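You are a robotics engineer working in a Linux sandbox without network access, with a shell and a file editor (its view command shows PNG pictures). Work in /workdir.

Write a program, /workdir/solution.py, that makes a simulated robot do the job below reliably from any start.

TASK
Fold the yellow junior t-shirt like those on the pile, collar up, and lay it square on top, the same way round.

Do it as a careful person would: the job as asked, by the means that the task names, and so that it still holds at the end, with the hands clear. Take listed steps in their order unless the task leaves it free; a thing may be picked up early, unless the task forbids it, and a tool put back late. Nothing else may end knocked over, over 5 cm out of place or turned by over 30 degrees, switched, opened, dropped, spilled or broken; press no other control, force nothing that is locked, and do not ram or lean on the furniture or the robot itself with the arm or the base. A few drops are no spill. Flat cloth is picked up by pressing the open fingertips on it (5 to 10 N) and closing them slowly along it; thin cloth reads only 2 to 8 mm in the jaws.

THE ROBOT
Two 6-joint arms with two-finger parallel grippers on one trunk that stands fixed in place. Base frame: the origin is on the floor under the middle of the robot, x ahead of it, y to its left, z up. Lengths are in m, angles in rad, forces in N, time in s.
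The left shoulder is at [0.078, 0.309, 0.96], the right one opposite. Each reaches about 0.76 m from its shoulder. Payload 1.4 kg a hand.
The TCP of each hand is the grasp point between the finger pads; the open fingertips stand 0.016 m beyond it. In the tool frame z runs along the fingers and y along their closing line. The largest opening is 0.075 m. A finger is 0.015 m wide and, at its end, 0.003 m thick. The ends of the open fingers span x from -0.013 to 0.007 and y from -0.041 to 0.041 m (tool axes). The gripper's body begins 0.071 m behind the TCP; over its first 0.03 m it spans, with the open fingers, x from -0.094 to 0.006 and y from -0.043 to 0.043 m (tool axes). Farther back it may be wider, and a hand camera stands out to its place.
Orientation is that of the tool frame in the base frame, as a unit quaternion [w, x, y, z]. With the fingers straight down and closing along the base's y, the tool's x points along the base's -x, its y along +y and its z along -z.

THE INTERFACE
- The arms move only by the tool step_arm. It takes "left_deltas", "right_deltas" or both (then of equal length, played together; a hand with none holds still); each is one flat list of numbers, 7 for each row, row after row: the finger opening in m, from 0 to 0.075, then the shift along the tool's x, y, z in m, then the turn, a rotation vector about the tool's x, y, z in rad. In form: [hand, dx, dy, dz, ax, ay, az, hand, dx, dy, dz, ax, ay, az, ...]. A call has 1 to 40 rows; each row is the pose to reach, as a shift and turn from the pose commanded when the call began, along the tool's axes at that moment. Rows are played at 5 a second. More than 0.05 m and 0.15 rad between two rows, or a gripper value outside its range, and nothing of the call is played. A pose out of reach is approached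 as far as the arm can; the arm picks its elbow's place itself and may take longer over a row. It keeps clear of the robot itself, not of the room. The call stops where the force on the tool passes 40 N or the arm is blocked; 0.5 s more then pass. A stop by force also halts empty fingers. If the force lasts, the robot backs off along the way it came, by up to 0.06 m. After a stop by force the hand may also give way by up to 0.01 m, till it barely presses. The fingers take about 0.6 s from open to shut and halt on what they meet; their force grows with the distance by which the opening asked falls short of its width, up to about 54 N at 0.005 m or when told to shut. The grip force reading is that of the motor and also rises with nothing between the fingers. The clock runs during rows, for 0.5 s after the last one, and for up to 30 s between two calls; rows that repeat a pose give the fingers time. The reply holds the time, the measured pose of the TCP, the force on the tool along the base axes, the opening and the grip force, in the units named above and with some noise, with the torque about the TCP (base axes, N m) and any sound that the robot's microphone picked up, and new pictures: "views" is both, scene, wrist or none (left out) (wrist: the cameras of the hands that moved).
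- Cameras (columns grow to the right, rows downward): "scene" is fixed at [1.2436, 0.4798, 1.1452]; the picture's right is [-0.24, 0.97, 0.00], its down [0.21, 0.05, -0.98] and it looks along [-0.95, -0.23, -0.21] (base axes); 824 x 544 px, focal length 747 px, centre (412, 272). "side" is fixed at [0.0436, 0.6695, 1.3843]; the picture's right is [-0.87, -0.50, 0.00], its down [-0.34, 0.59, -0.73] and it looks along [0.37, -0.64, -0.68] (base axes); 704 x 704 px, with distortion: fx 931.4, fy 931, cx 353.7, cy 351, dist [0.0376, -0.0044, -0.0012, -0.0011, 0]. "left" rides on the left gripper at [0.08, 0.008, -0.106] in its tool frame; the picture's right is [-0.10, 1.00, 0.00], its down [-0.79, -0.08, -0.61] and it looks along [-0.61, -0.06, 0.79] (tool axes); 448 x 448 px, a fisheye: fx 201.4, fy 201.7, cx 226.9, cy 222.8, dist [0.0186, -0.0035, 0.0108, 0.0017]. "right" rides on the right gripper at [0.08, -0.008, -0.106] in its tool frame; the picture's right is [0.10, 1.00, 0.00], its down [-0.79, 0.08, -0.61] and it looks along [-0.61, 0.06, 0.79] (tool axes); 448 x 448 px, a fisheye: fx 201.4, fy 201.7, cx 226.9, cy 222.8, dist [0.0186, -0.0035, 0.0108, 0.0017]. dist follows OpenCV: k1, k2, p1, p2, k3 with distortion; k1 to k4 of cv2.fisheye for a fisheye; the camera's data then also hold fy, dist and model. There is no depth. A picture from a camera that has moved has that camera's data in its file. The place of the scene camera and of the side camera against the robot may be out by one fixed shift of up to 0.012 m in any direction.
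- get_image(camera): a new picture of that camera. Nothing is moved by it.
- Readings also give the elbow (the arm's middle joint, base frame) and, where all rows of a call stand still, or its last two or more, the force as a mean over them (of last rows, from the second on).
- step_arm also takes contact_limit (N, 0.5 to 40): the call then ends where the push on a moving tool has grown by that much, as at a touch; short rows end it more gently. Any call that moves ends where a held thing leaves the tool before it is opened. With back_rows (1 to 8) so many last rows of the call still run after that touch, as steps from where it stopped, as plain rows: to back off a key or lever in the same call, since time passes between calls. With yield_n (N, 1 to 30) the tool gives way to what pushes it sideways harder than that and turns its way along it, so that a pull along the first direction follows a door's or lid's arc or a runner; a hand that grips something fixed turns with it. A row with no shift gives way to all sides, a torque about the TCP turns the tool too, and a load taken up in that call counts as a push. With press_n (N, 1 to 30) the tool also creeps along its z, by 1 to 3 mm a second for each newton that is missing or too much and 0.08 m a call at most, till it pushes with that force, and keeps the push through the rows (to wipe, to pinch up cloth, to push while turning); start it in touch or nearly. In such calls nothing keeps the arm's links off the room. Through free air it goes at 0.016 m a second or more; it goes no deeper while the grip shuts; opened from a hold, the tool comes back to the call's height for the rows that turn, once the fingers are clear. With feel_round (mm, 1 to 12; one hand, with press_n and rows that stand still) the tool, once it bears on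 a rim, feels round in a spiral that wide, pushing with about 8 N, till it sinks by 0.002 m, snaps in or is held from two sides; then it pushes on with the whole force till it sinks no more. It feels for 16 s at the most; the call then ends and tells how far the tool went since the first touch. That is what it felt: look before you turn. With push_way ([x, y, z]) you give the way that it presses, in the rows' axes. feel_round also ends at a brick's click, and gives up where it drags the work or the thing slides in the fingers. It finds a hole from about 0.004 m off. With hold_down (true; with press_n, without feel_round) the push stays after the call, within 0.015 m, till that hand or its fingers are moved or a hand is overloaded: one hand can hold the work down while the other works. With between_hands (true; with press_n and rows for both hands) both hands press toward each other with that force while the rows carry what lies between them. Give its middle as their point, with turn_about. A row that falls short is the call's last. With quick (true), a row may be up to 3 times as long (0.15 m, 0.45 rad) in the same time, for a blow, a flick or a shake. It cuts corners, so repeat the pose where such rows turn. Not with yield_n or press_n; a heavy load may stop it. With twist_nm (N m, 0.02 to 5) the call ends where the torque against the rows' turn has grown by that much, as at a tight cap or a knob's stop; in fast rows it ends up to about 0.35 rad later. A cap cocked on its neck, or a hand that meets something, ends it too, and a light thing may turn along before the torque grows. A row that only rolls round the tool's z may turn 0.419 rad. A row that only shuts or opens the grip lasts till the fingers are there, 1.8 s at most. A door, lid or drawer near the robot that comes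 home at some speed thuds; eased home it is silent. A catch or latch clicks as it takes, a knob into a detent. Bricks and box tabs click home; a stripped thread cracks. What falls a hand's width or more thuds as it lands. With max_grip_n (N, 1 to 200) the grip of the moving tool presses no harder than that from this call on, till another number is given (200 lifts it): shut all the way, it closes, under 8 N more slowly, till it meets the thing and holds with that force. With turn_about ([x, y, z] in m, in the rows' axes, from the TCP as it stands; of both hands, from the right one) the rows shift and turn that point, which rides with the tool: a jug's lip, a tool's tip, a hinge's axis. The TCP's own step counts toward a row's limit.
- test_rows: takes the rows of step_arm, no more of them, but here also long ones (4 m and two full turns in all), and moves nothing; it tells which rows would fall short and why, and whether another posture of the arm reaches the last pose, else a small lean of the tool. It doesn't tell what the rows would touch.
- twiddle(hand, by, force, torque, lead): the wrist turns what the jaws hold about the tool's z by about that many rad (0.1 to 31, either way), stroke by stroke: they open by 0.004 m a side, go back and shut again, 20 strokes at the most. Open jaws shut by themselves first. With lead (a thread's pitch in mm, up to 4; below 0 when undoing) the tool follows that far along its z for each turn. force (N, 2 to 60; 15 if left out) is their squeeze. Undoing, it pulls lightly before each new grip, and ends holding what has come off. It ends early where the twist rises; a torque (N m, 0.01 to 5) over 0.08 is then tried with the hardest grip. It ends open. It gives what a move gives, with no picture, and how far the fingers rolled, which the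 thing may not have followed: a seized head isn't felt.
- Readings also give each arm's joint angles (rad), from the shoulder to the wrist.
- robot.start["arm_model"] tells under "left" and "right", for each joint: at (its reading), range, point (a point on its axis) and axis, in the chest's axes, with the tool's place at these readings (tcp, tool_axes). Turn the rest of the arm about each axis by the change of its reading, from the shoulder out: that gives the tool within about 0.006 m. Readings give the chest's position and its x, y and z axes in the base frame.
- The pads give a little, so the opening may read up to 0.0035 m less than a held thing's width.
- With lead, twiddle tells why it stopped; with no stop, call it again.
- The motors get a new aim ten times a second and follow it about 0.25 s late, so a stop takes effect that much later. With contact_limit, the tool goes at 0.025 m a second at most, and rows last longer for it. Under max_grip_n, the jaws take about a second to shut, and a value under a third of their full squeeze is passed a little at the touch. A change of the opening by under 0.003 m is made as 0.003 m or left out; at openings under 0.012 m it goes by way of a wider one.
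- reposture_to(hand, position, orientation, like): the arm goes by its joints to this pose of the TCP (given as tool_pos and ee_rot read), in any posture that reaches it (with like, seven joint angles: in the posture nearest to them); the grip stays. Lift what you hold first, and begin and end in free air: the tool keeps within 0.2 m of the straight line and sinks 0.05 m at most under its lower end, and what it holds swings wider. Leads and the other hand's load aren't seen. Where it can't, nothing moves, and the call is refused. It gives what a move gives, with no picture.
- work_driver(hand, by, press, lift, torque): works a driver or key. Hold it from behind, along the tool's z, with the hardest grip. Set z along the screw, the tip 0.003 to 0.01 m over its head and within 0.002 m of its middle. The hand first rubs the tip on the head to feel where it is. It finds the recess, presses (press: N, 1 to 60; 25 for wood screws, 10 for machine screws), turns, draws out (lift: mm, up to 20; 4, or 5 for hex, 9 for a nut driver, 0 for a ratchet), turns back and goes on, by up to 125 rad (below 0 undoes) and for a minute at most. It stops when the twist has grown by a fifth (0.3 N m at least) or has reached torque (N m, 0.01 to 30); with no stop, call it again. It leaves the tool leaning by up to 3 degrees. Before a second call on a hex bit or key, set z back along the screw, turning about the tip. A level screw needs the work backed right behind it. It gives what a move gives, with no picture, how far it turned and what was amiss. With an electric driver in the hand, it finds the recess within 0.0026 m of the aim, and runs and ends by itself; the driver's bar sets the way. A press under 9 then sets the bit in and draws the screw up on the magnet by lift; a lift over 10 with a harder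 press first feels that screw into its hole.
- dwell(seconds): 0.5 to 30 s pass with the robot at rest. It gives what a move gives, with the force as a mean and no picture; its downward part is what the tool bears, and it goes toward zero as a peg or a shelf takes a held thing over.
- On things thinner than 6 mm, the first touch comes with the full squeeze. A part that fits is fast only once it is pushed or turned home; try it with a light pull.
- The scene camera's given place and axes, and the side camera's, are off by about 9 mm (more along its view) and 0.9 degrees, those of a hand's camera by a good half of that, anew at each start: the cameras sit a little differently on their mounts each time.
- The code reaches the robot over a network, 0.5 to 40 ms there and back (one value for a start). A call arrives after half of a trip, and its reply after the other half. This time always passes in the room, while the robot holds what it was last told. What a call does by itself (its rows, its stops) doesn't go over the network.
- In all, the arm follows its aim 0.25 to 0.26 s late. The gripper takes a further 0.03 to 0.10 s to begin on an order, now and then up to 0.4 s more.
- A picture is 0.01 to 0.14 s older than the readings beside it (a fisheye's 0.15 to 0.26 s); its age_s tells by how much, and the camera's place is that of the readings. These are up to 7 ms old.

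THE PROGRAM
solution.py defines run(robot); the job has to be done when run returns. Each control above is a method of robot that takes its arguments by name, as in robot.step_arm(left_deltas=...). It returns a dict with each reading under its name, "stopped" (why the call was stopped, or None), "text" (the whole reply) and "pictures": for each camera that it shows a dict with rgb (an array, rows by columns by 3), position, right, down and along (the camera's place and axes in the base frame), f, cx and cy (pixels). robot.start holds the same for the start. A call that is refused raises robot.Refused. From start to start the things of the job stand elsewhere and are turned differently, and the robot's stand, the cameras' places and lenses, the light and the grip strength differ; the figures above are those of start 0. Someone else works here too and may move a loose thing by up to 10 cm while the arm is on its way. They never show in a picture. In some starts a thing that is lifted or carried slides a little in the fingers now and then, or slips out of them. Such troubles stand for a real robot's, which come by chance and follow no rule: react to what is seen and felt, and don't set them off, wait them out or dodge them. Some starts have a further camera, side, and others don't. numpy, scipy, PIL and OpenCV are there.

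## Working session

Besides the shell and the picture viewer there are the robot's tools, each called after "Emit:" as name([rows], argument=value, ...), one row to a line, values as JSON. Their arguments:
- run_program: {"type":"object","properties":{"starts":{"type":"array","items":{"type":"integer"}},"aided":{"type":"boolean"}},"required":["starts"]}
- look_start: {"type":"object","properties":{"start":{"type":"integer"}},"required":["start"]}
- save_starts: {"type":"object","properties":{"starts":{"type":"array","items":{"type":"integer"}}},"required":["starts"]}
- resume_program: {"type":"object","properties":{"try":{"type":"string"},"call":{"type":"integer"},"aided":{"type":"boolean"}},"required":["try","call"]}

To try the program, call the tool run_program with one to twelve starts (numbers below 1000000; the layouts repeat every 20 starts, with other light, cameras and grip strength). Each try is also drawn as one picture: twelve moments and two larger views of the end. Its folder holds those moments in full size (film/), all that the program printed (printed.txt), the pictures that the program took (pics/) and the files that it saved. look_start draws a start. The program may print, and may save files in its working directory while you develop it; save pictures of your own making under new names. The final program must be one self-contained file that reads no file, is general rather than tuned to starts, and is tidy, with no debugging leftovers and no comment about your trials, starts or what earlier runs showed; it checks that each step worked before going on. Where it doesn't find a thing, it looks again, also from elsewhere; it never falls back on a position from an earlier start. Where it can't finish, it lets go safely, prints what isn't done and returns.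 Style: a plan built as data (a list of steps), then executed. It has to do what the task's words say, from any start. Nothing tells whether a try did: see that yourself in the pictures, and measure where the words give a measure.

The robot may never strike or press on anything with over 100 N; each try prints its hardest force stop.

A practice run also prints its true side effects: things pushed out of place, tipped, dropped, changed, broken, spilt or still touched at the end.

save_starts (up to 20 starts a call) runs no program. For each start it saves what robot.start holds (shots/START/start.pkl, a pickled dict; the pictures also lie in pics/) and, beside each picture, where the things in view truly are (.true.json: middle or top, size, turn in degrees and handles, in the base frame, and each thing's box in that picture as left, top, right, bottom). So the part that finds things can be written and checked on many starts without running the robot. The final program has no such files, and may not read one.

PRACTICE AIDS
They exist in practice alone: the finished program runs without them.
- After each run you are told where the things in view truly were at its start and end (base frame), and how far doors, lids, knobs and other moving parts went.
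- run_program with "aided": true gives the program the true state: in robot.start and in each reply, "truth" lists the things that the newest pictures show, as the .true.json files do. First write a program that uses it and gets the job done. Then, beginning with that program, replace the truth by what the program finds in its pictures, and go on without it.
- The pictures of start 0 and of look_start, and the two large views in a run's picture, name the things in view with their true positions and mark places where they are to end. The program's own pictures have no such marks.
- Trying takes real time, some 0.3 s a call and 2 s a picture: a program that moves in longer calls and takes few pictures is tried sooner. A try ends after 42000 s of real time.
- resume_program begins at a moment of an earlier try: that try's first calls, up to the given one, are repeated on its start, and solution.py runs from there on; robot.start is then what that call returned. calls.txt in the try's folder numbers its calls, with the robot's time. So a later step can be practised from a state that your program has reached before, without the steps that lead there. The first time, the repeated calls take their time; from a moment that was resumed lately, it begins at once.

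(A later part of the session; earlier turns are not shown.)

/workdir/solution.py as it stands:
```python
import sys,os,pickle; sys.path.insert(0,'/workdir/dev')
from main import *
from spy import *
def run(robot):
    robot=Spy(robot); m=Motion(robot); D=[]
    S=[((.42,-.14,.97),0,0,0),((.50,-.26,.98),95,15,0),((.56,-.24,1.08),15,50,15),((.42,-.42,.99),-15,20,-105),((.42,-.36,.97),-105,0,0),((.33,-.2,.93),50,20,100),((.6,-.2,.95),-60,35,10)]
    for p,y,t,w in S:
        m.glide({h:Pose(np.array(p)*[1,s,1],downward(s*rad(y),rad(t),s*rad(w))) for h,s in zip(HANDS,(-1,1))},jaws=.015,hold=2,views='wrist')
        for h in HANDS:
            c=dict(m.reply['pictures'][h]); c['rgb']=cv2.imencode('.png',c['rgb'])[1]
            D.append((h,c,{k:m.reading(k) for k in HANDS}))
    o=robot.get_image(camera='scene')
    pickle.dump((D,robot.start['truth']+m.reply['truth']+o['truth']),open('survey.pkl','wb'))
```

```bash
cd /workdir; cat src/a_head.py src/b_arm.py
```

```text
"""Fold the loose t-shirt like those on the pile and lay it square on top."""
from collections import namedtuple

import cv2
import numpy as np
from numpy import radians as rad
from scipy import ndimage
from scipy.optimize import least_squares, minimize
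from scipy.spatial.transform import Rotation

HANDS = ("left", "right")
TABLE = 0.738  # height of the table top
TRAVEL = 0.90  # fingertips at this height clear all that lies on the table
UP = np.array([0.0, 0.0, 1.0])

Pose = namedtuple("Pose", "tip frame")


class Setback(Exception):
    """A step did not work; the job may be taken up again from what is seen."""


def unit(angle):
    return np.array([np.cos(angle), np.sin(angle), 0.0])


def at(point, z):
    return np.array([point[0], point[1], z])


def bearing(vector):
    return np.arctan2(vector[1], vector[0])


def wrap(angle):
    return (angle + np.pi) % (2 * np.pi) - np.pi


def turn(axis, angle):
    """Rotation matrices about the base axis 0, 1 or 2."""
    angle = np.asarray(angle, float)
    i, j = (axis + 1) % 3, (axis + 2) % 3
    matrix = np.zeros(angle.shape + (3, 3))
    matrix[..., axis, axis] = 1
    matrix[..., i, i] = matrix[..., j, j] = np.cos(angle)
    matrix[..., j, i] = np.sin(angle)
    matrix[..., i, j] = -np.sin(angle)
    return matrix


def spin(vector):
    """Rotation matrices from rotation vectors."""
    vector = np.asarray(vector, float)
    return Rotation.from_rotvec(vector.reshape(-1, 3)).as_matrix().reshape(vector.shape + (3,))


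def rotvec(first, second):
    """The turn from one frame to another, in the axes of the first."""
    return Rotation.from_matrix(np.swapaxes(first, -1, -2) @ second).as_rotvec()


def downward(yaw, tilt=0.0, toward=None):
    """Fingers down, the camera looking along yaw; then the tips swung by tilt toward a heading."""
    toward = yaw if toward is None else toward
    return turn(2, toward) @ turn(1, -tilt) @ turn(2, yaw - toward) @ np.diag([-1.0, 1.0, -1.0])


def abreast(middle, ahead, width, lean=0.0, tilt=0.0):
    """Both hands side by side, cameras outward, the tips leaning together and tilted ahead."""
    swing = spin(-tilt * unit(ahead + np.pi / 2))
    return {hand: Pose(middle + side * width / 2 * unit(ahead + np.pi / 2),
                       swing @ downward(ahead - side * np.pi / 2, lean))
            for hand, side in zip(HANDS, (1, -1))}
# ---------------------------------------------------------------- the arms

class Arm:
    """Kinematics of one arm. Joints: heading, shoulder, elbow, wrist pitch, wrist yaw, roll."""

    UPPER, FORE, BEND, WRIST, SHOULDER = 0.264, 0.2522, 0.24, 0.0739, 0.02
    TIP = np.array([-0.003, 0.0, 0.016])  # fingertip from the TCP, tool axes
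    HAND = np.array([0.0437, 0.0, 0.1665]) + TIP  # fingertip from the wrist
    LOW = np.array([-2.5, -1.5, 0.0, -1.536, -1.536, -2.059])
    HIGH = np.array([2.5, 2.059, 3.054, 1.536, 1.536, 2.059])
    STIFFNESS = np.array([46.0, 70.0, 65.0, 20.0, 10.0, 4.0])
    # Outermost points of the hand from the fingertip: camera, rail ends, motor.
    CORNERS = np.array([[0.086, 0, -0.138], [-0.037, 0.065, -0.116], [-0.037, -0.065, -0.116],
                        [-0.087, 0, -0.116]])
    # The arm as balls: link, centre in the link's axes, radius.
    BALLS = np.array([
        (0, 0, 0, .12, .04), (0, 0, 0, .2, .046), (0, 0, 0, .273, .062),
        (1, -.035, 0, .06, .062), (1, -.032, 0, .121, .04), (1, 0, 0, .186, .036),
        (2, 0, 0, .013, .048), (2, 0, 0, .083, .036), (2, -.069, 0, .076, .034),
        (3, -.047, 0, -.14, .034), (3, -.05, .03, -.095, .028), (3, -.05, -.03, -.095, .028),
        (3, -.085, 0, -.095, .02), (3, .085, 0, -.13, .018), (3, -.02, 0, -.05, .022),
        (3, 0, 0, -.01, .01)])
    # Errors found by calibration: joint zeros, sag under weight, camera turn, camera shift.
    USUAL = np.r_[np.zeros(6), rad([0, 0.25, -1.3, 0.6, 0.5, 0]), np.zeros(6)]
    SPREAD = np.r_[[0.04] * 6, rad([0.01, 0.1, 0.4, 0.3, 0.5, 0.3]), [0.007] * 3, [0.003] * 3]

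    def __init__(self, hand):
        self.base = np.array([0.06, 0.3 if hand == "left" else -0.3, 0.96])
        self.errors = self.USUAL.copy()

    def links(self, q):
        """Origin and frame of upper arm, forearm, wrist and hand (the last at the fingertip)."""
        heading = turn(2, q[..., 0])
        upper = heading @ turn(1, q[..., 1])
        fore = upper @ turn(1, q[..., 2] - self.BEND)
        wrist = upper @ turn(1, q[..., 2] + q[..., 3])
        tool = wrist @ turn(0, -q[..., 4]) @ turn(2, q[..., 5])
        shoulder = self.base + self.SHOULDER * heading[..., 0]
        elbow = shoulder + self.UPPER * upper[..., 2]
        hinge = elbow + self.FORE * fore[..., 2]
        tip = hinge + self.WRIST * wrist[..., 2] + tool @ self.HAND
        return [Pose(shoulder, upper), Pose(elbow, fore), Pose(hinge, wrist), Pose(tip, tool)]

    def pose(self, q):
        return self.links(q)[3]

    def solve(self, tip, frame):
        """Joints for a pose, and the arm's length that is left to spare."""
        wrist = tip - frame @ self.HAND - self.base
        heading = np.arctan2(wrist[..., 1], wrist[..., 0])
        local = turn(2, -heading) @ frame
        pitch = np.arctan2(local[..., 0, 2], local[..., 2, 2]) % (2 * np.pi)
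        local = turn(1, -pitch) @ local
        yaw = np.arcsin(np.clip(local[..., 1, 2], -1, 1))
        roll = np.arctan2(-local[..., 0, 1], local[..., 0, 0])
        out = np.hypot(wrist[..., 0], wrist[..., 1]) - self.SHOULDER - self.WRIST * np.sin(pitch)
        up = wrist[..., 2] - self.WRIST * np.cos(pitch)
        span = np.hypot(out, up)
        bend = np.arccos(np.clip((span ** 2 - self.UPPER ** 2 - self.FORE ** 2)
                                 / (2 * self.UPPER * self.FORE), -1, 1))
        shoulder = np.arctan2(out, up) - np.arctan2(self.FORE * np.sin(bend),
                                                    self.UPPER + self.FORE * np.cos(bend))
        elbow = bend + self.BEND
        q = np.stack([heading, shoulder, elbow, pitch - shoulder - elbow, yaw, roll], -1)
        return q, self.UPPER + self.FORE - span

    def freedom(self, q, spare, tip, frame):
        """How far a posture is from joint limits, full stretch and the robot's own beam."""
        read = q - self.errors[:6]
        limits = np.minimum(read - self.LOW, self.HIGH - read).min(-1)
        points = tip[..., None, :] + np.vstack([self.CORNERS, np.zeros(3)]) @ np.swapaxes(frame, -1, -2)
        beam = np.maximum(points[..., 0] - 0.185, abs(points[..., 1]) - 0.53).min(-1)
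        return np.minimum(limits, 8 * np.minimum(spare, beam))

    def postures(self, tip, frame):
        """Joints, frames and freedom for poses, the roll being given up where it runs out."""
        roll = self.solve(tip, frame)[0][..., 5] - self.errors[5]
        frame = frame @ turn(2, np.clip(roll, -1.93, 1.93) - roll)
        q, spare = self.solve(tip, frame)
        return q, frame, self.freedom(q, spare, np.broadcast_to(tip, q.shape[:-1] + (3,)), frame)

    def balls(self, q):
        links = self.links(q)
        return np.stack([links[int(b[0])].tip + links[int(b[0])].frame @ b[1:4] for b in self.BALLS], -2)

    def axes(self, q):
        """A point on each joint's axis, and its direction."""
        upper, fore, wrist, hand = self.links(q)
        centre = wrist.tip + self.WRIST * wrist.frame[..., 2]
        across = upper.frame[..., 1]
        return (np.stack([self.base + 0 * centre, upper.tip, fore.tip, wrist.tip, centre, centre], -2),
                np.stack([UP + 0 * centre, across, across, across, -wrist.frame[..., 0],
                          hand.frame[..., 2]], -2))

    def torques(self, q, point, force):
        points, directions = self.axes(q)
        return (np.cross(point[..., None, :] - points, force) * directions).sum(-1)

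    def weight(self, q):
        """The torque of the arm's weight in each joint, as a share of its usual size."""
        points = self.axes(q)[0]
        hand = points[..., 4, :] + self.pose(q).frame @ [0.005, 0, 0.05]
        masses = [(points[..., 1:3, :].mean(-2), 1.4, 2), (points[..., 2:4, :].mean(-2), 1.0, 3),
                  (points[..., 4, :], 0.8, 4), (hand, 0.7, 6)]
        total = sum(self.torques(q, centre, -9.8 * mass * UP) * (np.arange(6) < borne_by)
                    for centre, mass, borne_by in masses)
        return total / [1, 8, 5, 1, 0.5, 0.5]

    def misreading(self, q):
        """True joint angles less those that the motors read."""
        return self.errors[:6] + self.errors[6:12] * self.weight(q)

    def as_read(self, q):
        return q - self.misreading(q - self.misreading(q))

    def pressing(self, q, force):
        """The aim under which the soft arm stays at q and presses down with that force."""
        return q + self.torques(q, self.pose(q).tip, -force * UP) / self.STIFFNESS


def gap(left, right):
    """Clearance between two arms given as balls."""
    radii = Arm.BALLS[:, 4]
    distance = np.linalg.norm(left[..., :, None, :] - right[..., None, :, :], axis=-1)
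    return (distance - radii[:, None] - radii).min((-1, -2))


class Motion:
    """Moves the arms. Poses are true ones; what the motors are told is corrected for their errors."""

    LEANS = rad(np.array([(out, side) for out in np.arange(-40, 105, 4) for side in np.arange(-32, 33, 8)]))
    GAP = 0.028

    def __init__(self, robot):
        self.robot = robot
        self.reply = robot.start
        self.arms = {hand: Arm(hand) for hand in HANDS}
        self.aim = {hand: self.reading(hand) for hand in HANDS}
        self.jaws = {hand: min(0.075, self.opening(hand)) for hand in HANDS}

    def reading(self, hand):
        w, x, y, z = self.reply[hand + "_ee_rot"]
        frame = Rotation.from_quat([x, y, z, w]).as_matrix()
        return self.arms[hand].solve(self.reply[hand + "_tool_pos"] + frame @ Arm.TIP, frame)[0]

    def opening(self, hand):
        return self.reply[hand + "_opening"]

    def aimed(self, hand):
        return self.aim[hand] + self.arms[hand].misreading(self.aim[hand])

    def reached(self, hand):
        q = self.reading(hand)
        return q + self.arms[hand].misreading(q)

    def pose(self, hand):
        return self.arms[hand].pose(self.aimed(hand))

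    def lag(self, hand):
        return self.arms[hand].pose(self.reached(hand)).tip - self.pose(hand).tip

    def play(self, rows, jaws=None, views="none", **options):
        """Send rows of joint angles; jaws is one opening, or one for each row."""
        count = len(next(iter(rows.values())))
        for first in range(0, count, 40):
            part = slice(first, first + 40)
            deltas, ends = {}, {}
            for hand, q in rows.items():
                arm = self.arms[hand]
                aims = arm.as_read(np.asarray(q)[part])
                openings = np.broadcast_to(self.jaws[hand] if jaws is None else jaws, count)[part]
                start, poses = arm.pose(self.aim[hand]), arm.pose(aims)
                shift = (poses.tip - start.tip - (poses.frame - start.frame) @ Arm.TIP) @ start.frame
                table = np.column_stack([openings, shift, rotvec(start.frame, poses.frame)])
                deltas[hand + "_deltas"] = table.ravel().tolist()
                ends[hand] = aims[-1], float(openings[-1])
            self.reply = self.robot.step_arm(views=views if first + 40 >= count else "none",
                                             **deltas, **options)
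            failed = self.reply["stopped"] or "out of reach" in self.reply["text"]
            for hand, (aim, opening) in ends.items():
                self.aim[hand] = self.reading(hand) if failed else aim
                self.jaws[hand] = opening
            if failed:
                raise Setback(f"a move ended early ({self.reply['stopped'] or 'out of reach'})")

    def follow(self, paths, speed, hold=0, **options):
        """Play closely spaced joint paths at a steady pace."""
        pace = 1e-6
        for hand, q in paths.items():
            tip, frame = self.arms[hand].pose(q)
            shifts = np.linalg.norm(np.diff(tip - frame @ Arm.TIP, axis=0), axis=1)
            turns = np.linalg.norm(rotvec(frame[:-1], frame[1:]), axis=1)
            pace = np.maximum(pace, np.maximum(shifts / (speed / 5), turns / 0.13))
        clock = np.r_[0, np.cumsum(pace)]
        count = int(np.ceil(clock[-1]))
        times = np.arange(1, count + hold + 1) / count * clock[-1]
        self.play({hand: np.column_stack([np.interp(times, clock, joint) for joint in q.T])
                   for hand, q in paths.items()}, **options)

    def options(self, hand, pose, level, before=None):
        """Postures that lean away from a pose, with the cost of each."""
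        arm = self.arms[hand]
        heading = bearing(pose.tip - arm.base)
        leans = self.LEANS @ [unit(heading - np.pi / 2), unit(heading)]
        q, frame, freedom = arm.postures(pose.tip, spin(leans) @ pose.frame)
        lowest = pose.tip[2] + (frame[:, 2] @ Arm.CORNERS.T).min(-1)
        fault = 40 * np.maximum(0, 0.1 - freedom) + 150 * np.maximum(0, TABLE + 0.025 - lowest)
        cost = self.LEANS ** 2 @ [1, 1.5] + level * frame[:, 2, 1] ** 2 + fault
        if before is not None:
            cost = cost + 0.3 * ((q - before) ** 2).sum(-1)
        return q, cost

    def choose(self, poses, level=0.0, before=None):
        """Joints nearest to the poses that are within reach and keep the arms apart, and their cost."""
        best = []
        for hand in HANDS:
            if hand in poses:
                q, cost = self.options(hand, poses[hand], level, before and before[hand])
                order = np.argsort(cost)[:60]
                best.append((q[order], cost[order]))
            else:
                best.append((self.aimed(hand)[None], np.zeros(1)))
        for count in (1, 60):
            left, right = (self.arms[hand].balls(q[:count]) for hand, (q, _) in zip(HANDS, best))
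            tight = np.maximum(0, self.GAP - gap(left[:, None], right[None]))
            if not tight.any():
                break
        total = best[0][1][:count, None] + best[1][1][None, :count] + 150 * tight
        picks = np.unravel_index(total.argmin(), total.shape)
        return {hand: q[i] for hand, (q, _), i in zip(HANDS, best, picks) if hand in poses}, total.min()

    def carry(self, waypoints, speed=0.15, **options):
        """Move the fingertips along straight lines through waypoints, each a pose for each hand."""
        last = {hand: self.pose(hand) for hand in waypoints[0]}
        chosen = [{hand: self.aimed(hand) for hand in last}]
        for goal in waypoints:
            shifts = {hand: goal[hand].tip - last[hand].tip for hand in last}
            turns = {hand: rotvec(last[hand].frame, goal[hand].frame) for hand in last}
            count = int(max(np.linalg.norm(shifts[hand]) / 0.03 + np.linalg.norm(turns[hand]) / 0.25
                            for hand in last)) + 1
            for share in np.arange(1, count + 1) / count:
                poses = {hand: Pose(tip + share * shifts[hand], frame @ spin(share * turns[hand]))
                         for hand, (tip, frame) in last.items()}
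                chosen.append(self.choose(poses, before=chosen[-1])[0])
            last = goal
        self.follow({hand: np.array([q[hand] for q in chosen]) for hand in last}, speed, **options)

    def shift(self, shifts, speed=0.15, **options):
        """Move hands by a vector each, without turning them."""
        poses = {hand: self.pose(hand) for hand in shifts}
        self.carry([{hand: Pose(tip + shifts[hand], frame) for hand, (tip, frame) in poses.items()}],
                   speed, **options)

    def glide(self, poses, level=0.0, **options):
        """Go through free air by the joints, on a route that keeps the arms apart and off the work."""
        start = {hand: self.aimed(hand) for hand in HANDS}
        goal = {**start, **self.choose(poses, level)[0]}
        parked = {hand: arm.solve(arm.base + [0.33, 0, 0], downward(0))[0] for hand, arm in self.arms.items()}
        detours = [[], [{**start, "left": goal["left"]}], [{**start, "right": goal["right"]}],
                   [{**start, "left": parked["left"]}, {**goal, "left": parked["left"]}],
                   [{**start, "right": parked["right"]}, {**goal, "right": parked["right"]}], [parked]]
        routes = []
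        for detour in detours:
            stops = [start, *detour, goal]
            paths = {hand: np.vstack([np.linspace(a[hand], b[hand], 30) for a, b in zip(stops, stops[1:])])
                     for hand in HANDS}
            routes.append((self.hazard(paths), len(routes), paths))
            if routes[-1][0] < 0.002:
                break
        paths = min(routes)[2]
        self.follow({hand: q for hand, q in paths.items() if hand in poses or np.ptp(q, axis=0).any()},
                    0.22, **options)

    def hazard(self, paths):
        """By how much a route comes too near the other arm, the robot's beam or the work."""
        def worse(values, enough):
            return max(0, min(enough, values[0], values[-1]) - values.min())

        total = worse(gap(*(self.arms[hand].balls(paths[hand]) for hand in HANDS)), self.GAP)
        for hand, q in paths.items():
            tip, frame = self.arms[hand].pose(q)
            total += worse(tip[:, 2], TRAVEL - 0.03) + worse(self.arms[hand].freedom(q, 1, tip, frame), 0.05)
        return total
```

```bash
cd /workdir; cat src/c_view.py; cat dev/build.py dev/spy.py dev/surv.py
```

```text
# ---------------------------------------------------------------- the hand cameras

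class View:
    """A picture from a hand camera, with the camera's true place."""

    JAWS = 0.015  # pictures are taken at this opening
    # The outline of the own gripper in the picture.
    GRIPPER = np.array([[200, 187], [250, 187], [264, 214], [305, 258], [318, 295], [345, 315], [347, 358],
                        [305, 380], [310, 448], [150, 448], [155, 382], [116, 358], [114, 318], [140, 292],
                        [150, 258], [188, 215]])

    def __init__(self, hand, picture, readings, arms):
        self.hand, self.picture, self.q = hand, picture, readings[hand]
        self.rgb = picture["rgb"]
        read = arms[hand].pose(self.q)
        axes = Rotation.from_matrix(np.column_stack([picture[k] for k in ("right", "down", "along")]))
        self.mount = Pose((picture["position"] - read.tip) @ read.frame, read.frame.T @ axes.as_matrix())
        self.weight = arms[hand].weight(self.q)
        self.position, self.axes = np.array(picture["position"]), axes.as_matrix()
        rows, columns = np.indices(self.rgb.shape[:2])
        self.sight = self.rays(np.stack([columns, rows], -1))
        self.clear = self.unobstructed(readings, arms)
        self.yellow, self.red, self.green = self.colours()
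        self.spots, self.looks = self.features()

    def rays(self, pixels):
        """Unit rays in the camera's axes."""
        lens = self.picture
        flat = (pixels - [lens["cx"], lens["cy"]]) / [lens["f"], lens["fy"]]
        seen = np.linalg.norm(flat, axis=-1, keepdims=True) + 1e-12
        angles = np.linspace(0, 1.4, 400)
        angle = np.interp(seen, self.bend(angles), angles)
        return np.concatenate([np.sin(angle) * flat / seen, np.cos(angle)], -1).astype(np.float32)

    def bend(self, angle):
        return angle * np.polyval([*self.picture["dist"][::-1], 1], angle ** 2)

    def pixels(self, points):
        lens = self.picture
        local = (points - self.position) @ self.axes
        radius = np.linalg.norm(local[..., :2], axis=-1, keepdims=True) + 1e-12
        angle = np.minimum(np.arctan2(radius, local[..., 2:]), 1.6)
        return self.bend(angle) * local[..., :2] / radius * [lens["f"], lens["fy"]] + [lens["cx"], lens["cy"]]

    def sample(self, image, points):
        """The image's values where the points (a grid of them) appear."""
        return cv2.remap(image.astype(np.float32), self.pixels(points).astype(np.float32), None, cv2.INTER_LINEAR)

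    def ground(self, pixels, z):
        """The points at height z that the pixels show."""
        rays = self.rays(np.asarray(pixels, float)) @ self.axes.T
        return self.position + rays * (z - self.position[2]) / np.minimum(rays[..., 2:], -1e-3)

    def unobstructed(self, readings, arms):
        """The pixels that show neither the lens's rim nor the robot's arms."""
        clear = (self.sight[..., 2] > np.cos(1.09)).astype(np.uint8)
        cv2.fillPoly(clear, [self.GRIPPER], 0)
        other = HANDS[self.hand == "left"]
        for centre, radius in zip(arms[other].balls(readings[other]), Arm.BALLS[:, 4] + 0.025):
            local = (centre - self.position) @ self.axes
            distance = np.linalg.norm(local)
            clear[self.sight @ local > np.sqrt(max(distance ** 2 - radius ** 2, 0))] = 0
        return clear.astype(bool)

    def colours(self):
        """Masks of the shirts' yellow and of the red and green of their print, with the cast taken out."""
        rgb = cv2.GaussianBlur(self.rgb, (0, 0), 0.7).astype(np.float32) + 4
        below = self.clear & (self.sight @ self.axes[2] < -0.5)
        pale = below & (rgb.min(-1) > 0.7 * rgb.max(-1))
        grey = np.median(rgb[pale], axis=0) if pale.sum() > 500 else np.full(3, 128.0)
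        red, green, blue = np.moveaxis(rgb / grey, -1, 0)
        bright = self.clear & (np.maximum(red, green) > 0.16)
        return (bright & (blue < 0.62 * np.maximum(red, green)),
                bright & (green < 0.56 * red) & (blue < 0.6 * red),
                bright & (red < 0.8 * green) & (blue < 0.8 * green))

    def features(self):
        """Rays and descriptors of landmarks in the room."""
        grey = cv2.createCLAHE(2, (4, 4)).apply(cv2.cvtColor(self.rgb, cv2.COLOR_RGB2GRAY))
        points, looks = cv2.SIFT_create(700, contrastThreshold=0.02).detectAndCompute(grey, self.clear.astype(np.uint8))
        if len(points) < 2:
            return np.zeros((0, 3)), np.zeros((0, 128))
        return self.rays(np.array([p.pt for p in points]) - 0.25), np.sqrt(looks / looks.sum(1, keepdims=True))


def shared_landmarks(first, second):
    """Pairs of rays under which two views see the same landmarks."""
    if not len(first.spots) or not len(second.spots):
        return np.zeros((0, 2, 3))
    likeness = first.looks @ second.looks.T
    index, partner = np.arange(len(likeness)), likeness.argmax(1)
    mutual = likeness.argmax(0)[partner] == index
    best = likeness[index, partner]
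    likeness[index, partner] = 0
    pairs = np.stack([first.spots, second.spots[partner]], 1)
    baseline = second.position - first.position
    miss = (np.cross(baseline, pairs[:, 0] @ first.axes.T) * (pairs[:, 1] @ second.axes.T)).sum(1)
    good = mutual & (1 - best < 0.55 * (1 - likeness.max(1))) & (abs(miss) < 0.16 * np.linalg.norm(baseline))
    return pairs[good][:150] if good.sum() >= 6 else pairs[:0]


def fingertip_ray(views):
    """The ray to the point between the fingertips, which stay dark in all pictures of one camera."""
    left, top = 190, 175
    patches = np.array([view.rgb[top:top + 55, left:left + 72].mean(-1) for view in views])
    lit = np.percentile(patches / (np.median(patches[:, :12], axis=(1, 2), keepdims=True) + 1), 70, axis=0)
    lit = cv2.resize(lit, None, fx=4, fy=4, interpolation=cv2.INTER_CUBIC)
    labels, count = ndimage.label(lit < (np.percentile(lit[-60:], 30) + 1) / 2)
    if count < 2:
        return None
    ends = []
    for label in np.argsort(np.bincount(labels.ravel())[1:])[-2:] + 1:
        rows, columns = np.nonzero(labels == label)
        ends.append([columns[rows < rows.min() + 16].mean(), rows.min()])
    ends = (np.array(ends) + 0.5) / 4 - 0.5 + [left, top]
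    return views[0].rays(ends.mean(0)) if 18 < abs(ends[0, 0] - ends[1, 0]) < 34 else None


class Calibration:
    """Finds the arms' errors from landmarks that several pictures share."""

    EDGE = np.array([0.010, 0.0, 0.0])  # the fingertips' edge that the camera sees, from their middle

    def __init__(self, arms):
        self.arms = arms
        self.views = []
        self.links = np.zeros((0, 2), int)
        self.rays = np.zeros((0, 2, 3))
        self.fingertips = {}

    def add(self, view):
        for number, earlier in enumerate(self.views):
            pairs = shared_landmarks(earlier, view)
            self.rays = np.concatenate([self.rays, pairs])
            self.links = np.concatenate([self.links, np.tile([number, len(self.views)], (len(pairs), 1))])
        self.views.append(view)

    def cameras(self, errors, views):
        """Places and axes of the cameras under these errors, and how far the fingertips are misread."""
        places, axes, offsets = np.zeros((len(views), 3)), np.zeros((len(views), 3, 3)), np.zeros((len(views), 3))
        for hand, own in zip(HANDS, errors.reshape(2, -1)):
            index = [i for i, view in enumerate(views) if view.hand == hand]
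            if index:
                q, weight, shift, frame = (np.array(column) for column in
                                           zip(*[(views[i].q, views[i].weight, *views[i].mount) for i in index]))
                tip, tool = self.arms[hand].pose(q + own[:6] + own[6:12] * weight)
                places[index] = tip + np.einsum("nij,nj->ni", tool, shift + own[15:])
                axes[index] = tool @ spin(own[12:15]) @ frame
                offsets[index] = tip - self.arms[hand].pose(q).tip
        return places, axes, offsets

    def misses(self, places, axes):
        """By what angle each pair of rays fails to meet."""
        rays = np.einsum("nkij,nkj->nki", axes[self.links], self.rays)
        normals = np.cross((places[self.links[:, 1]] - places[self.links[:, 0]])[:, None], rays)
        return (normals[:, 0] * rays[:, 1]).sum(1) / np.sqrt((normals ** 2).sum((1, 2)) + 1e-9)

    def fingertip_misses(self, errors):
        """By how far each camera's ray to its own fingertips passes them."""
        misses = []
        for hand, own in zip(HANDS, errors.reshape(2, -1)):
            mount, ray = self.fingertips[hand]
            if ray is not None:
                misses.extend(np.cross(spin(own[12:15]) @ mount.frame @ ray, self.EDGE - mount.tip - own[15:]))
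        return np.array(misses)

    def fit(self, tolerances=(0.06, 0.03, 0.015, 0.008, 0.005, 0.004, 0.004)):
        usual, spread = np.tile(Arm.USUAL, 2), np.tile(Arm.SPREAD, 2)
        for hand in HANDS:
            if hand not in self.fingertips:
                views = [view for view in self.views if view.hand == hand]
                self.fingertips[hand] = views[0].mount, fingertip_ray(views)

        def residuals(errors):
            places, axes, offsets = self.cameras(errors, self.views)
            return np.r_[self.misses(places, axes) / 0.006, offsets.ravel() / 0.008,
                         self.fingertip_misses(errors) / 0.0007, (errors - usual) / spread]

        errors = np.concatenate([self.arms[hand].errors for hand in HANDS])
        for tolerance in tolerances:
            now = residuals(errors)
            slopes = np.array([residuals(errors + 1e-4 * step) - now for step in np.diag(spread)]) / 1e-4
            trust = np.ones(len(now))
            trust[:len(self.links)] = (1 + (now[:len(self.links)] * 0.006 / tolerance) ** 2) ** -2
            errors = errors - spread * np.linalg.solve((slopes * trust) @ slopes.T, (slopes * trust) @ now)
        for hand, own in zip(HANDS, errors.reshape(2, -1)):
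            self.arms[hand].errors = own
        self.place(self.views)

    def place(self, views):
        errors = np.concatenate([self.arms[hand].errors for hand in HANDS])
        for view, position, axes, _ in zip(views, *self.cameras(errors, views)):
            view.position, view.axes = position, axes
"""join src/*.py into dev/main.py"""
import glob
s='\n\n'.join(open(f).read() for f in sorted(glob.glob('/workdir/src/*.py')))
open('/workdir/dev/main.py','w').write(s)
"""dev only: robot proxy that logs calls and keeps pictures"""
import time,pickle,zlib,numpy as np
def log(*a):
    with open('log.txt','a') as f: print(*a,file=f)
class Spy:
    def __init__(s,robot): s.r=robot; s.start=robot.start; s.Refused=robot.Refused; s.m=None; s.n=0; s.truth=robot.start.get('truth')
    def __getattr__(s,name):
        f=getattr(s.r,name)
        def call(**kw):
            t=time.time(); o=f(**kw); s.n+=1
            if o.get('truth'): s.truth=o['truth']
            if 'clock' in o and name!='test_rows':
                rows=max([len(v)//7 for k,v in kw.items() if k.endswith('_deltas')]+[0])
                log(f"  [{s.n}] {name} t={o['clock']} real={time.time()-t:.0f} rows={rows} stop={o.get('stopped')}",
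                  *[f"{h[0]}:{np.round(o[h+'_tool_pos'],3).tolist()} F{np.round(o.get(h+'_mean force',o[h+'_force'])).astype(int).tolist()} g{o[h+'_opening']}" for h in('left','right') if h+'_deltas' in kw or kw.get('hand')==h])
                for l in o['text'].split('\n'):
                    if any(k in l for k in('out of reach','short','sound','thud')): log('     !',l[:300])
            return o
        return call
import sys,glob,pickle,time; sys.path.insert(0,'/workdir/dev')
from main import *
from geo import sheet
np.set_printoptions(precision=2,suppress=True,linewidth=200)
def survey(s,keep=None):
    D,T=pickle.load(open(glob.glob(f'/workdir/runs/05[67]_start{s}/survey.pkl')[0],'rb'))
    arms={h:Arm(h) for h in HANDS}; C=Calibration(arms)
    for i,(h,c,q) in enumerate(D):
        if keep and i//2 not in keep: continue
        c['rgb']=cv2.imdecode(c['rgb'],1); C.add(View(h,c,q,arms))
    C.fit()
    sh=[t for t in T if t['name'].startswith('yellow')][0]; pl=sorted([t for t in T if t['name'].startswith('folded')],key=lambda t:-t['centre'][2])[0]
    return C,sh,pl
if __name__=='__main__':
    t=time.time(); C,sh,pl=survey(int(sys.argv[1])); print(time.time()-t,len(C.links))
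    ims=[]
    for v in C.views:
        im=v.rgb.copy(); im[~v.clear]=im[~v.clear]*.6+[0,0,100]
        for m,c in((v.yellow,(255,0,255)),(v.red,(0,255,255)),(v.green,(255,255,255))): im[m&~ndimage.binary_erosion(m)]=c
        ims.append(im)
    sheet(ims[:12],4,'/workdir/v/s.png')
```

```bash
cd /workdir; for r in 004 014 031 032 045 054 055; do echo "=== $r"; cat runs/${r}_start16/solution.py; done; grep -n "def pinch4" -A48 dev/arm.py
```

```text
=== 004
import sys; sys.path.insert(0,'/workdir/dev')
from arm import *
def run(robot):
    r=Rig(robot); sh,pl=r.things(); c=np.array(sh['centre'])
    s0,s1=np.array(sh['own_corners'][2]),np.array(sh['own_corners'][3])
    a=s1+[-0.02,0.012,0]; b=s0+[0,0,0]
    Ra=ori(rad(-60)); Rb=ori(rad(40))
    z=lambda p,h:[p[0],p[1],h]
    r.go('left',z(a,0.87),Ra,0.05)
    r.go('left',z(a,0.775),views='wrist')
    p=r.cmd['left'][0]
    r.send({'left':[(p-[0,0,0.01],Ra,0.05)]*5},'press',press_n=6,views='wrist')
    p,R=r.cmd['left']
    r.send({'left':[(p,R,g) for g in (0.04,0.03,0.02,0.01,0,0)]},'close',press_n=6,views='wrist')
    r.go('left',z(a+[0,0.08,0],0.85),views='wrist')
    sh,pl=r.things(); b=np.array(sh['own_corners'][2])
    r.go('right',z(b,0.87),Rb,0.05)
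    r.go('right',z(b,0.785),views='wrist')
    p=r.cmd['right'][0]
    r.send({'right':[(p-[0,0,0.02],Rb,0.05)]*5},'press',press_n=6,views='wrist')
    p,R=r.cmd['right']
    r.send({'right':[(p,R,g) for g in (0.04,0.03,0.02,0.01,0,0)]},'close',press_n=6,views='wrist')
    r.go2(([.42,.17,.92],ori(rad(-10),rad(15)),0),([.42,-.17,.92],ori(rad(10),rad(15)),0),views='both')
    r.go2(([.48,.22,1.25],ori(0,rad(70)),0),([.48,-.22,1.25],ori(0,rad(70)),0),views='both')
    r.shot('side')
=== 014
import sys; sys.path.insert(0,'/workdir/dev')
from arm import *
def run(robot):
    r=Rig(robot)
    def both(x,z,y0=0.06,w=0.2,g=0,yl=0,yr=0):
        return (V(x,y0+w,z),ori(yl),g),(V(x,y0-w,z),ori(yr),g)
    two(r,[both(.33,1.15),both(.29,1.07),both(.58,.79),both(.61,.765)],views='none')
    release(r,HANDS)
    two(r,[both(.44,.95,w=.16,g=0.03)],views='both')
    sh,_=r.things(); log(sh)
=== 031
import sys; sys.path.insert(0,'/workdir/dev')
from arm import *
def run(robot):
    r=Rig(robot)
    sh,_=r.things(); h=sorted(sh['own_corners'][:2],key=lambda p:-p[1]); A,B=V(*h[0]),V(*h[1])
    u=(A-B)*[1,1,0]; u/=np.linalg.norm(u); ax=V(u[1],-u[0],0); a=np.arctan2(ax[1],ax[0])
    L=A-0.012*u+0.005*ax; Rr=B+0.012*u+0.005*ax
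    o=pinch3(r,{'left':(L,gori('left',L,a)),'right':(Rr,gori('right',Rr,a))},g=0.035,views='wrist',slide={'left':-0.012*u,'right':0.012*u})
    if o<0.001: return
    w=np.linalg.norm((L-Rr)[:2])/2-0.004; log('w',w)
    def both(x,z,y0=0.03,w=w,g=0): return (V(x,y0+w,z),ori(0),g),(V(x,y0-w,z),ori(0),g)
    two(r,[both(.36,.85,w=w-.006),both(.42,1.05),both(.45,1.24)],views='scene',hold=3)
    r.shot('side')
    two(r,[both(.30,1.23),both(.30,1.19),both(.38,1.09),both(.64,.81),both(.70,.78)],views='scene')
    release(r,HANDS)
    two(r,[both(.46,.95,w=.16,g=0.03)],views='both')
    log(r.things()[0])
=== 032
import sys; sys.path.insert(0,'/workdir/dev')
from arm import *
def run(robot):
    r=Rig(robot)
    L,Rr=V(0.378,0.16,0),V(0.372,-0.088,0)
    t=rad(8)
    o=pinch3(r,{'left':(L,ori(rad(-90),t)),'right':(Rr,ori(rad(90),t))},g=0.035,views='wrist',depth=0.012)
    if o<0.001: return
    w=np.linalg.norm((L-Rr)[:2])/2+0.004; log('w',w)
    def both(x,z,y0=0.03,w=w,g=0): return (V(x,y0+w,z),ori(rad(-90),rad(15)),g),(V(x,y0-w,z),ori(rad(90),rad(15)),g)
    two(r,[both(.39,.85),both(.48,1.05),both(.55,1.2)],views='scene',hold=3)
    two(r,[both(.55,1.2,w=w+0.012)],views='scene',hold=3)
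    r.shot('side')
    w+=0.008
    two(r,[both(.68,1.17,w=w),both(.66,1.11,w=w),both(.33,.79,w=w),both(.28,.755,w=w)],views='scene')
    release(r,HANDS)
    two(r,[((V(.44,.17,.95),ori(0),0.04),(V(.44,-.12,.95),ori(0),0.04))],views='both')
    log(r.things()[0])
=== 045
import sys; sys.path.insert(0,'/workdir/dev')
from fx import *
def run(robot):
    r=Rig(robot)
    th=rad(45); u=unit(th); v=unit(th+np.pi/2); C=V(.44,.0,0)
    S=lambda a,h,d=.27:span(C+a*u,th,d,TABLE+h)
    duet(r,[S(.19,.43)],hold=4,speed=.12)
    duet(r,[S(.18,.39),S(.09,.35),S(-.06,.27),S(-.125,.2),S(-.11,.15),S(.06,.06),S(.11,.017)],speed=.15)
    release(r,HANDS)
    look(r); T=r.things()[0]; log(T)
    N=np.array(T['neck'])*[1,1,0]; M=N-.118*u
    A=th-np.pi/2
    F=lambda l,h,d=.165,t=22,g=0:span(M+l*v,A,d,TABLE+h,rad(t),g)
    duet(r,[F(.09,.08,.18,g=.04)])
    w=F(.09,0)
    if pinch4(r,{'left':w[0][:2],'right':w[1][:2]},g=.04,views='both')<0.001: raise RuntimeError('miss')
    duet(r,[F(.08,.05,.17),F(0,.2,.175),F(.0,.33,.18)],speed=.15,hold=3,views='both')
    duet(r,[F(-.04,.27,.18),F(-.13,.21,.18),F(-.17,.17,.18)],speed=.12,views='both')
    duet(r,[F(-.11,.15,.18),F(.04,.07,.18),F(.095,.02,.18)],speed=.12,views='both')
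    release(r,HANDS)
    look(r); log(r.things()[0])
=== 054
import sys,os; sys.path.insert(0,'/workdir/dev')
from fx import *
def pile(r):
    t=r.things()[1]; log('   PILE',t['centre'],t['yaw']+90); return V(*t['centre'][:2],0),rad(t['yaw']+90)
def stroke(r,face,o,dn,dt,dth,g=.075,n=1):
    c,th=pile(r); a=th+face*np.pi/2; h=(.121,.103)[face%2]
    P=lambda k,back=0,z=.75:((c+k*(dn*unit(a+k*dth/2)+dt*unit(a+k*dth/2+np.pi/2))-(h+back)*unit(a+k*dth)+o*unit(a+k*dth+np.pi/2)+[0,0,z]),ori(((a+2*np.pi)%(2*np.pi)-np.pi)+k*dth,rad(10),a+k*dth),g)
    glide(r,{'right':P(0,.03,.88)}); track(r,{'right':[P(0,.03,.78),P(0,.02)]},speed=.1)
    track(r,{'right':[P(j/8,-.012) for j in range(1,9)]},speed=.06)
    track(r,{'right':[P(1,.02),P(1,.03,.88)]},views='both'); pile(r)
def run(robot):
    r=Rig(robot); n=int(os.path.basename(os.getcwd())[:3])
    stroke(r,3,-.06,.035,0,rad(15))
    stroke(r,1,-.06,.125,-.025,rad(62))
    th=rad(45); u=unit(th); v=unit(th+np.pi/2)
    N=V(.548,.108,0); M=N-.118*u
    w=span(M+.098*v,th-np.pi/2,.165,.83,rad(22),.07)
    clip=lambda w:[(w[0][0],ori(rad(-122),rad(22),rad(-135)),w[0][2]),w[1]]
    glide(r,dict(zip(HANDS,clip(w))))
    w=clip(span(M+.098*v,th-np.pi/2,.165,TABLE,rad(22),.07))
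    pinch4(r,{h:x[:2] for h,x in zip(HANDS,w)},g=.07,force=8,first=.012,views='both')
=== 055
import sys,os; sys.path.insert(0,'/workdir/dev')
from fx import *
from zone import tilted
def run(robot):
    r=Rig(robot); n=int(os.path.basename(os.getcwd())[:3])
    th=rad(45); u=unit(th); v=unit(th+np.pi/2)
    N=V(.548,.108,0); M=N-.118*u
    F=lambda l,h,d=.17,t=22,g=0:span(M+l*v,th-np.pi/2,d,TABLE+h,rad(t),g)
    B=V(.414,-.255,0); tb=rad(66); ub=unit(tb); vb=unit(tb+np.pi/2)
    G=lambda l,h,phi,d=.175,t=18,g=0:tilted(span(B+l*vb,tb-np.pi/2,d,.802+h,rad(t),g),-ub,rad(phi))
    duet(r,[F(.09,.05),F(0.02,.2),F(-.02,.36,.175)],speed=.15)
    duet(r,[G(.05,.33,45)],speed=.15,hold=3,views='both')
    duet(r,[G(.03,.27,50),G(-.07,.2,50),G(-.125,.155,50)],speed=.12,views='both')
    pe={55:55,56:75}[n]
    duet(r,[G(-.085,.135,50),G(.02,.07,pe),G(.06,.035,pe)],speed=.1,views='both')
    w=G(.06,.035,pe,g=.025)
    r.send({h:[(*r.cmd[h],.025)]*3 for h in HANDS},'open',views='both')
    duet(r,[[(r.cmd[h][0]-.05*r.cmd[h][1][:,2],None,.025) for h in HANDS]],speed=.08)
    duet(r,[[(r.cmd[h][0]+[0,0,.08],None,.025) for h in HANDS]],speed=.12)
    glide(r,{'left':(V(.44,.05,.97),ori(-.5),.04),'right':(V(.47,-.25,.98),ori(0),.04)},views='both')
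    log(r.things()[0])
270:def pinch4(r,spots,g=0.035,force=7,z=TABLE,views='none',bias=None,first=0.004):
271-    """hands hover over their spots already"""
272-    S={h:(np.array([p[0],p[1],z]),R) for h,(p,R) in spots.items()}
273-    r.path({h:[(c+[0,0,0.03],R,g)] for h,(c,R) in S.items()},tag='hover',hold=1,speed=.15)
274-    off={h:r.pose(h)[0]-r.cmd[h][0] for h in S}; todo=list(S); d=first
275-    while todo and d>-0.03:
276-        r.path({h:[(S[h][0]-off[h]+[0,0,d],S[h][1],g)] for h in todo},speed=0.06,tag='down')
277-        todo=[h for h in todo if (r.pose(h)[0]-r.cmd[h][0]-off[h])[2]<0.003]; d-=0.008
278-    rows={}
279-    for h in S:
280-        p,R=r.pose(h); p=np.r_[S[h][0][:2],p[2]]; p,R=pressing(h,p,S[h][1],V(0,0,-force)); p=p-off[h]*[1,1,.5]
281-        b=bias[h] if bias else 0
282-        p0,R0=r.cmd[h]
283-        rows[h]=[((p+p0)/2,R0@Rot.from_rotvec(Rot.from_matrix(R0.T@R).as_rotvec()/2).as_matrix(),g),(p,R,g)]+[(p+b+[0,0,0.0003*k],R,0) for k in range(1,7)]
284-    r.send(rows,'close',views=views,max_grip_n=40)
285-    return min(r.last[h+'_opening'] for h in S)
286-LEANS=rad(np.arange(-45,106,3.))
287-def leaned(hand,P,R):
288-    d=P-BASE[hand]; hd=np.arctan2(d[:,1],d[:,0]); ax=np.stack([np.sin(hd),-np.cos(hd),0*hd],-1)
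289-    L=Rot.from_rotvec((ax[:,None]*LEANS[None,:,None]).reshape(-1,3)).as_matrix().reshape(len(P),len(LEANS),3,3)@R[:,None]
290-    PP=np.broadcast_to(P[:,None],L.shape[:2]+(3,))
291-    roll=ik(hand,PP,L)[0][...,5]; ex=np.clip(roll,-1.93,1.93)-roll
292-    L=L@Rot.from_rotvec(np.outer(ex.ravel(),[0,0,1])).as_matrix().reshape(L.shape)
293-    return L,room(hand,PP,L)
294-def duet(r,W,speed=0.2,turn=0.65,hold=0,tag='',gap=0.025,dry=False,**kw):
295-    """both hands through waypoints [(left,right)], each (p,R,g); leans as needed for reach and for the gap"""
296-    cur=[(*r.cmd[h],r.g[h]) for h in HANDS]; S=[[c] for c in cur]
297-    for w in W:
298-        nxt=[(c[0] if p is None else np.array(p,float),c[1] if R is None else R,c[2] if g is None else g) for c,(p,R,g) in zip(cur,w)]
299-        n=int(np.ceil(max(max(np.linalg.norm(b[0]-a[0])/0.025,Rot.from_matrix(a[1].T@b[1]).magnitude()/0.15,1) for a,b in zip(cur,nxt))))
300-        for s,a,b in zip(S,cur,nxt):
301-            rv=Rot.from_matrix(a[1].T@b[1]).as_rotvec()
302-            s+=[(a[0]+(b[0]-a[0])*k/n,a[1]@Rot.from_rotvec(rv*k/n).as_matrix(),b[2]) for k in range(1,n+1)]
303-        cur=nxt
304-    P=[np.array([x[0] for x in s]) for s in S]; LM=[leaned(h,p,np.array([x[1] for x in s])) for h,p,s in zip(HANDS,P,S)]
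305-    R=[[r.cmd[h][1]] for h in HANDS]; worst=[1,1]
306-    for i in range(1,len(P[0])):
307-        c=[abs(LEANS)+30*np.maximum(0,0.1-m[i]) for L,m in LM]; k=[np.argsort(x)[:22] for x in c]
308-        a,b=[balls(h,np.tile(p[i],(22,1)),L[i][j]) for h,p,(L,m),j in zip(HANDS,P,LM,k)]
309-        G=(np.linalg.norm(a[:,None,:,None]-b[None,:,None],axis=-1)-BALLS[:,4,None]-BALLS[None,:,4]).min((2,3))
310-        u,v=np.unravel_index(np.argmin((c[0][k[0]]**2)[:,None]+(c[1][k[1]]**2)[None]+150*np.maximum(0,gap-G)),G.shape)
311-        R[0].append(LM[0][0][i,k[0][u]]); R[1].append(LM[1][0][i,k[1][v]])
312-        worst=[min(worst[0],G[u,v]),min(worst[1],LM[0][1][i,k[0][u]],LM[1][1][i,k[1][v]])]
313-        if dry: print(P[0][i].round(2),P[1][i].round(2),np.degrees(LEANS[[k[0][u],k[1][v]]]).round(),'gap %.3f'%G[u,v],'m %.2f %.2f'%(LM[0][1][i,k[0][u]],LM[1][1][i,k[1][v]]))
314-    if worst[0]<0.015 or worst[1]<0.04: log('   TIGHT',worst)
315-    if dry:
316-        for h,p,q in zip(HANDS,P,R): r.cmd[h]=(p[-1],q[-1])
317-        return
318-    Q=[Rot.from_matrix(np.array(x)) for x in R]
```

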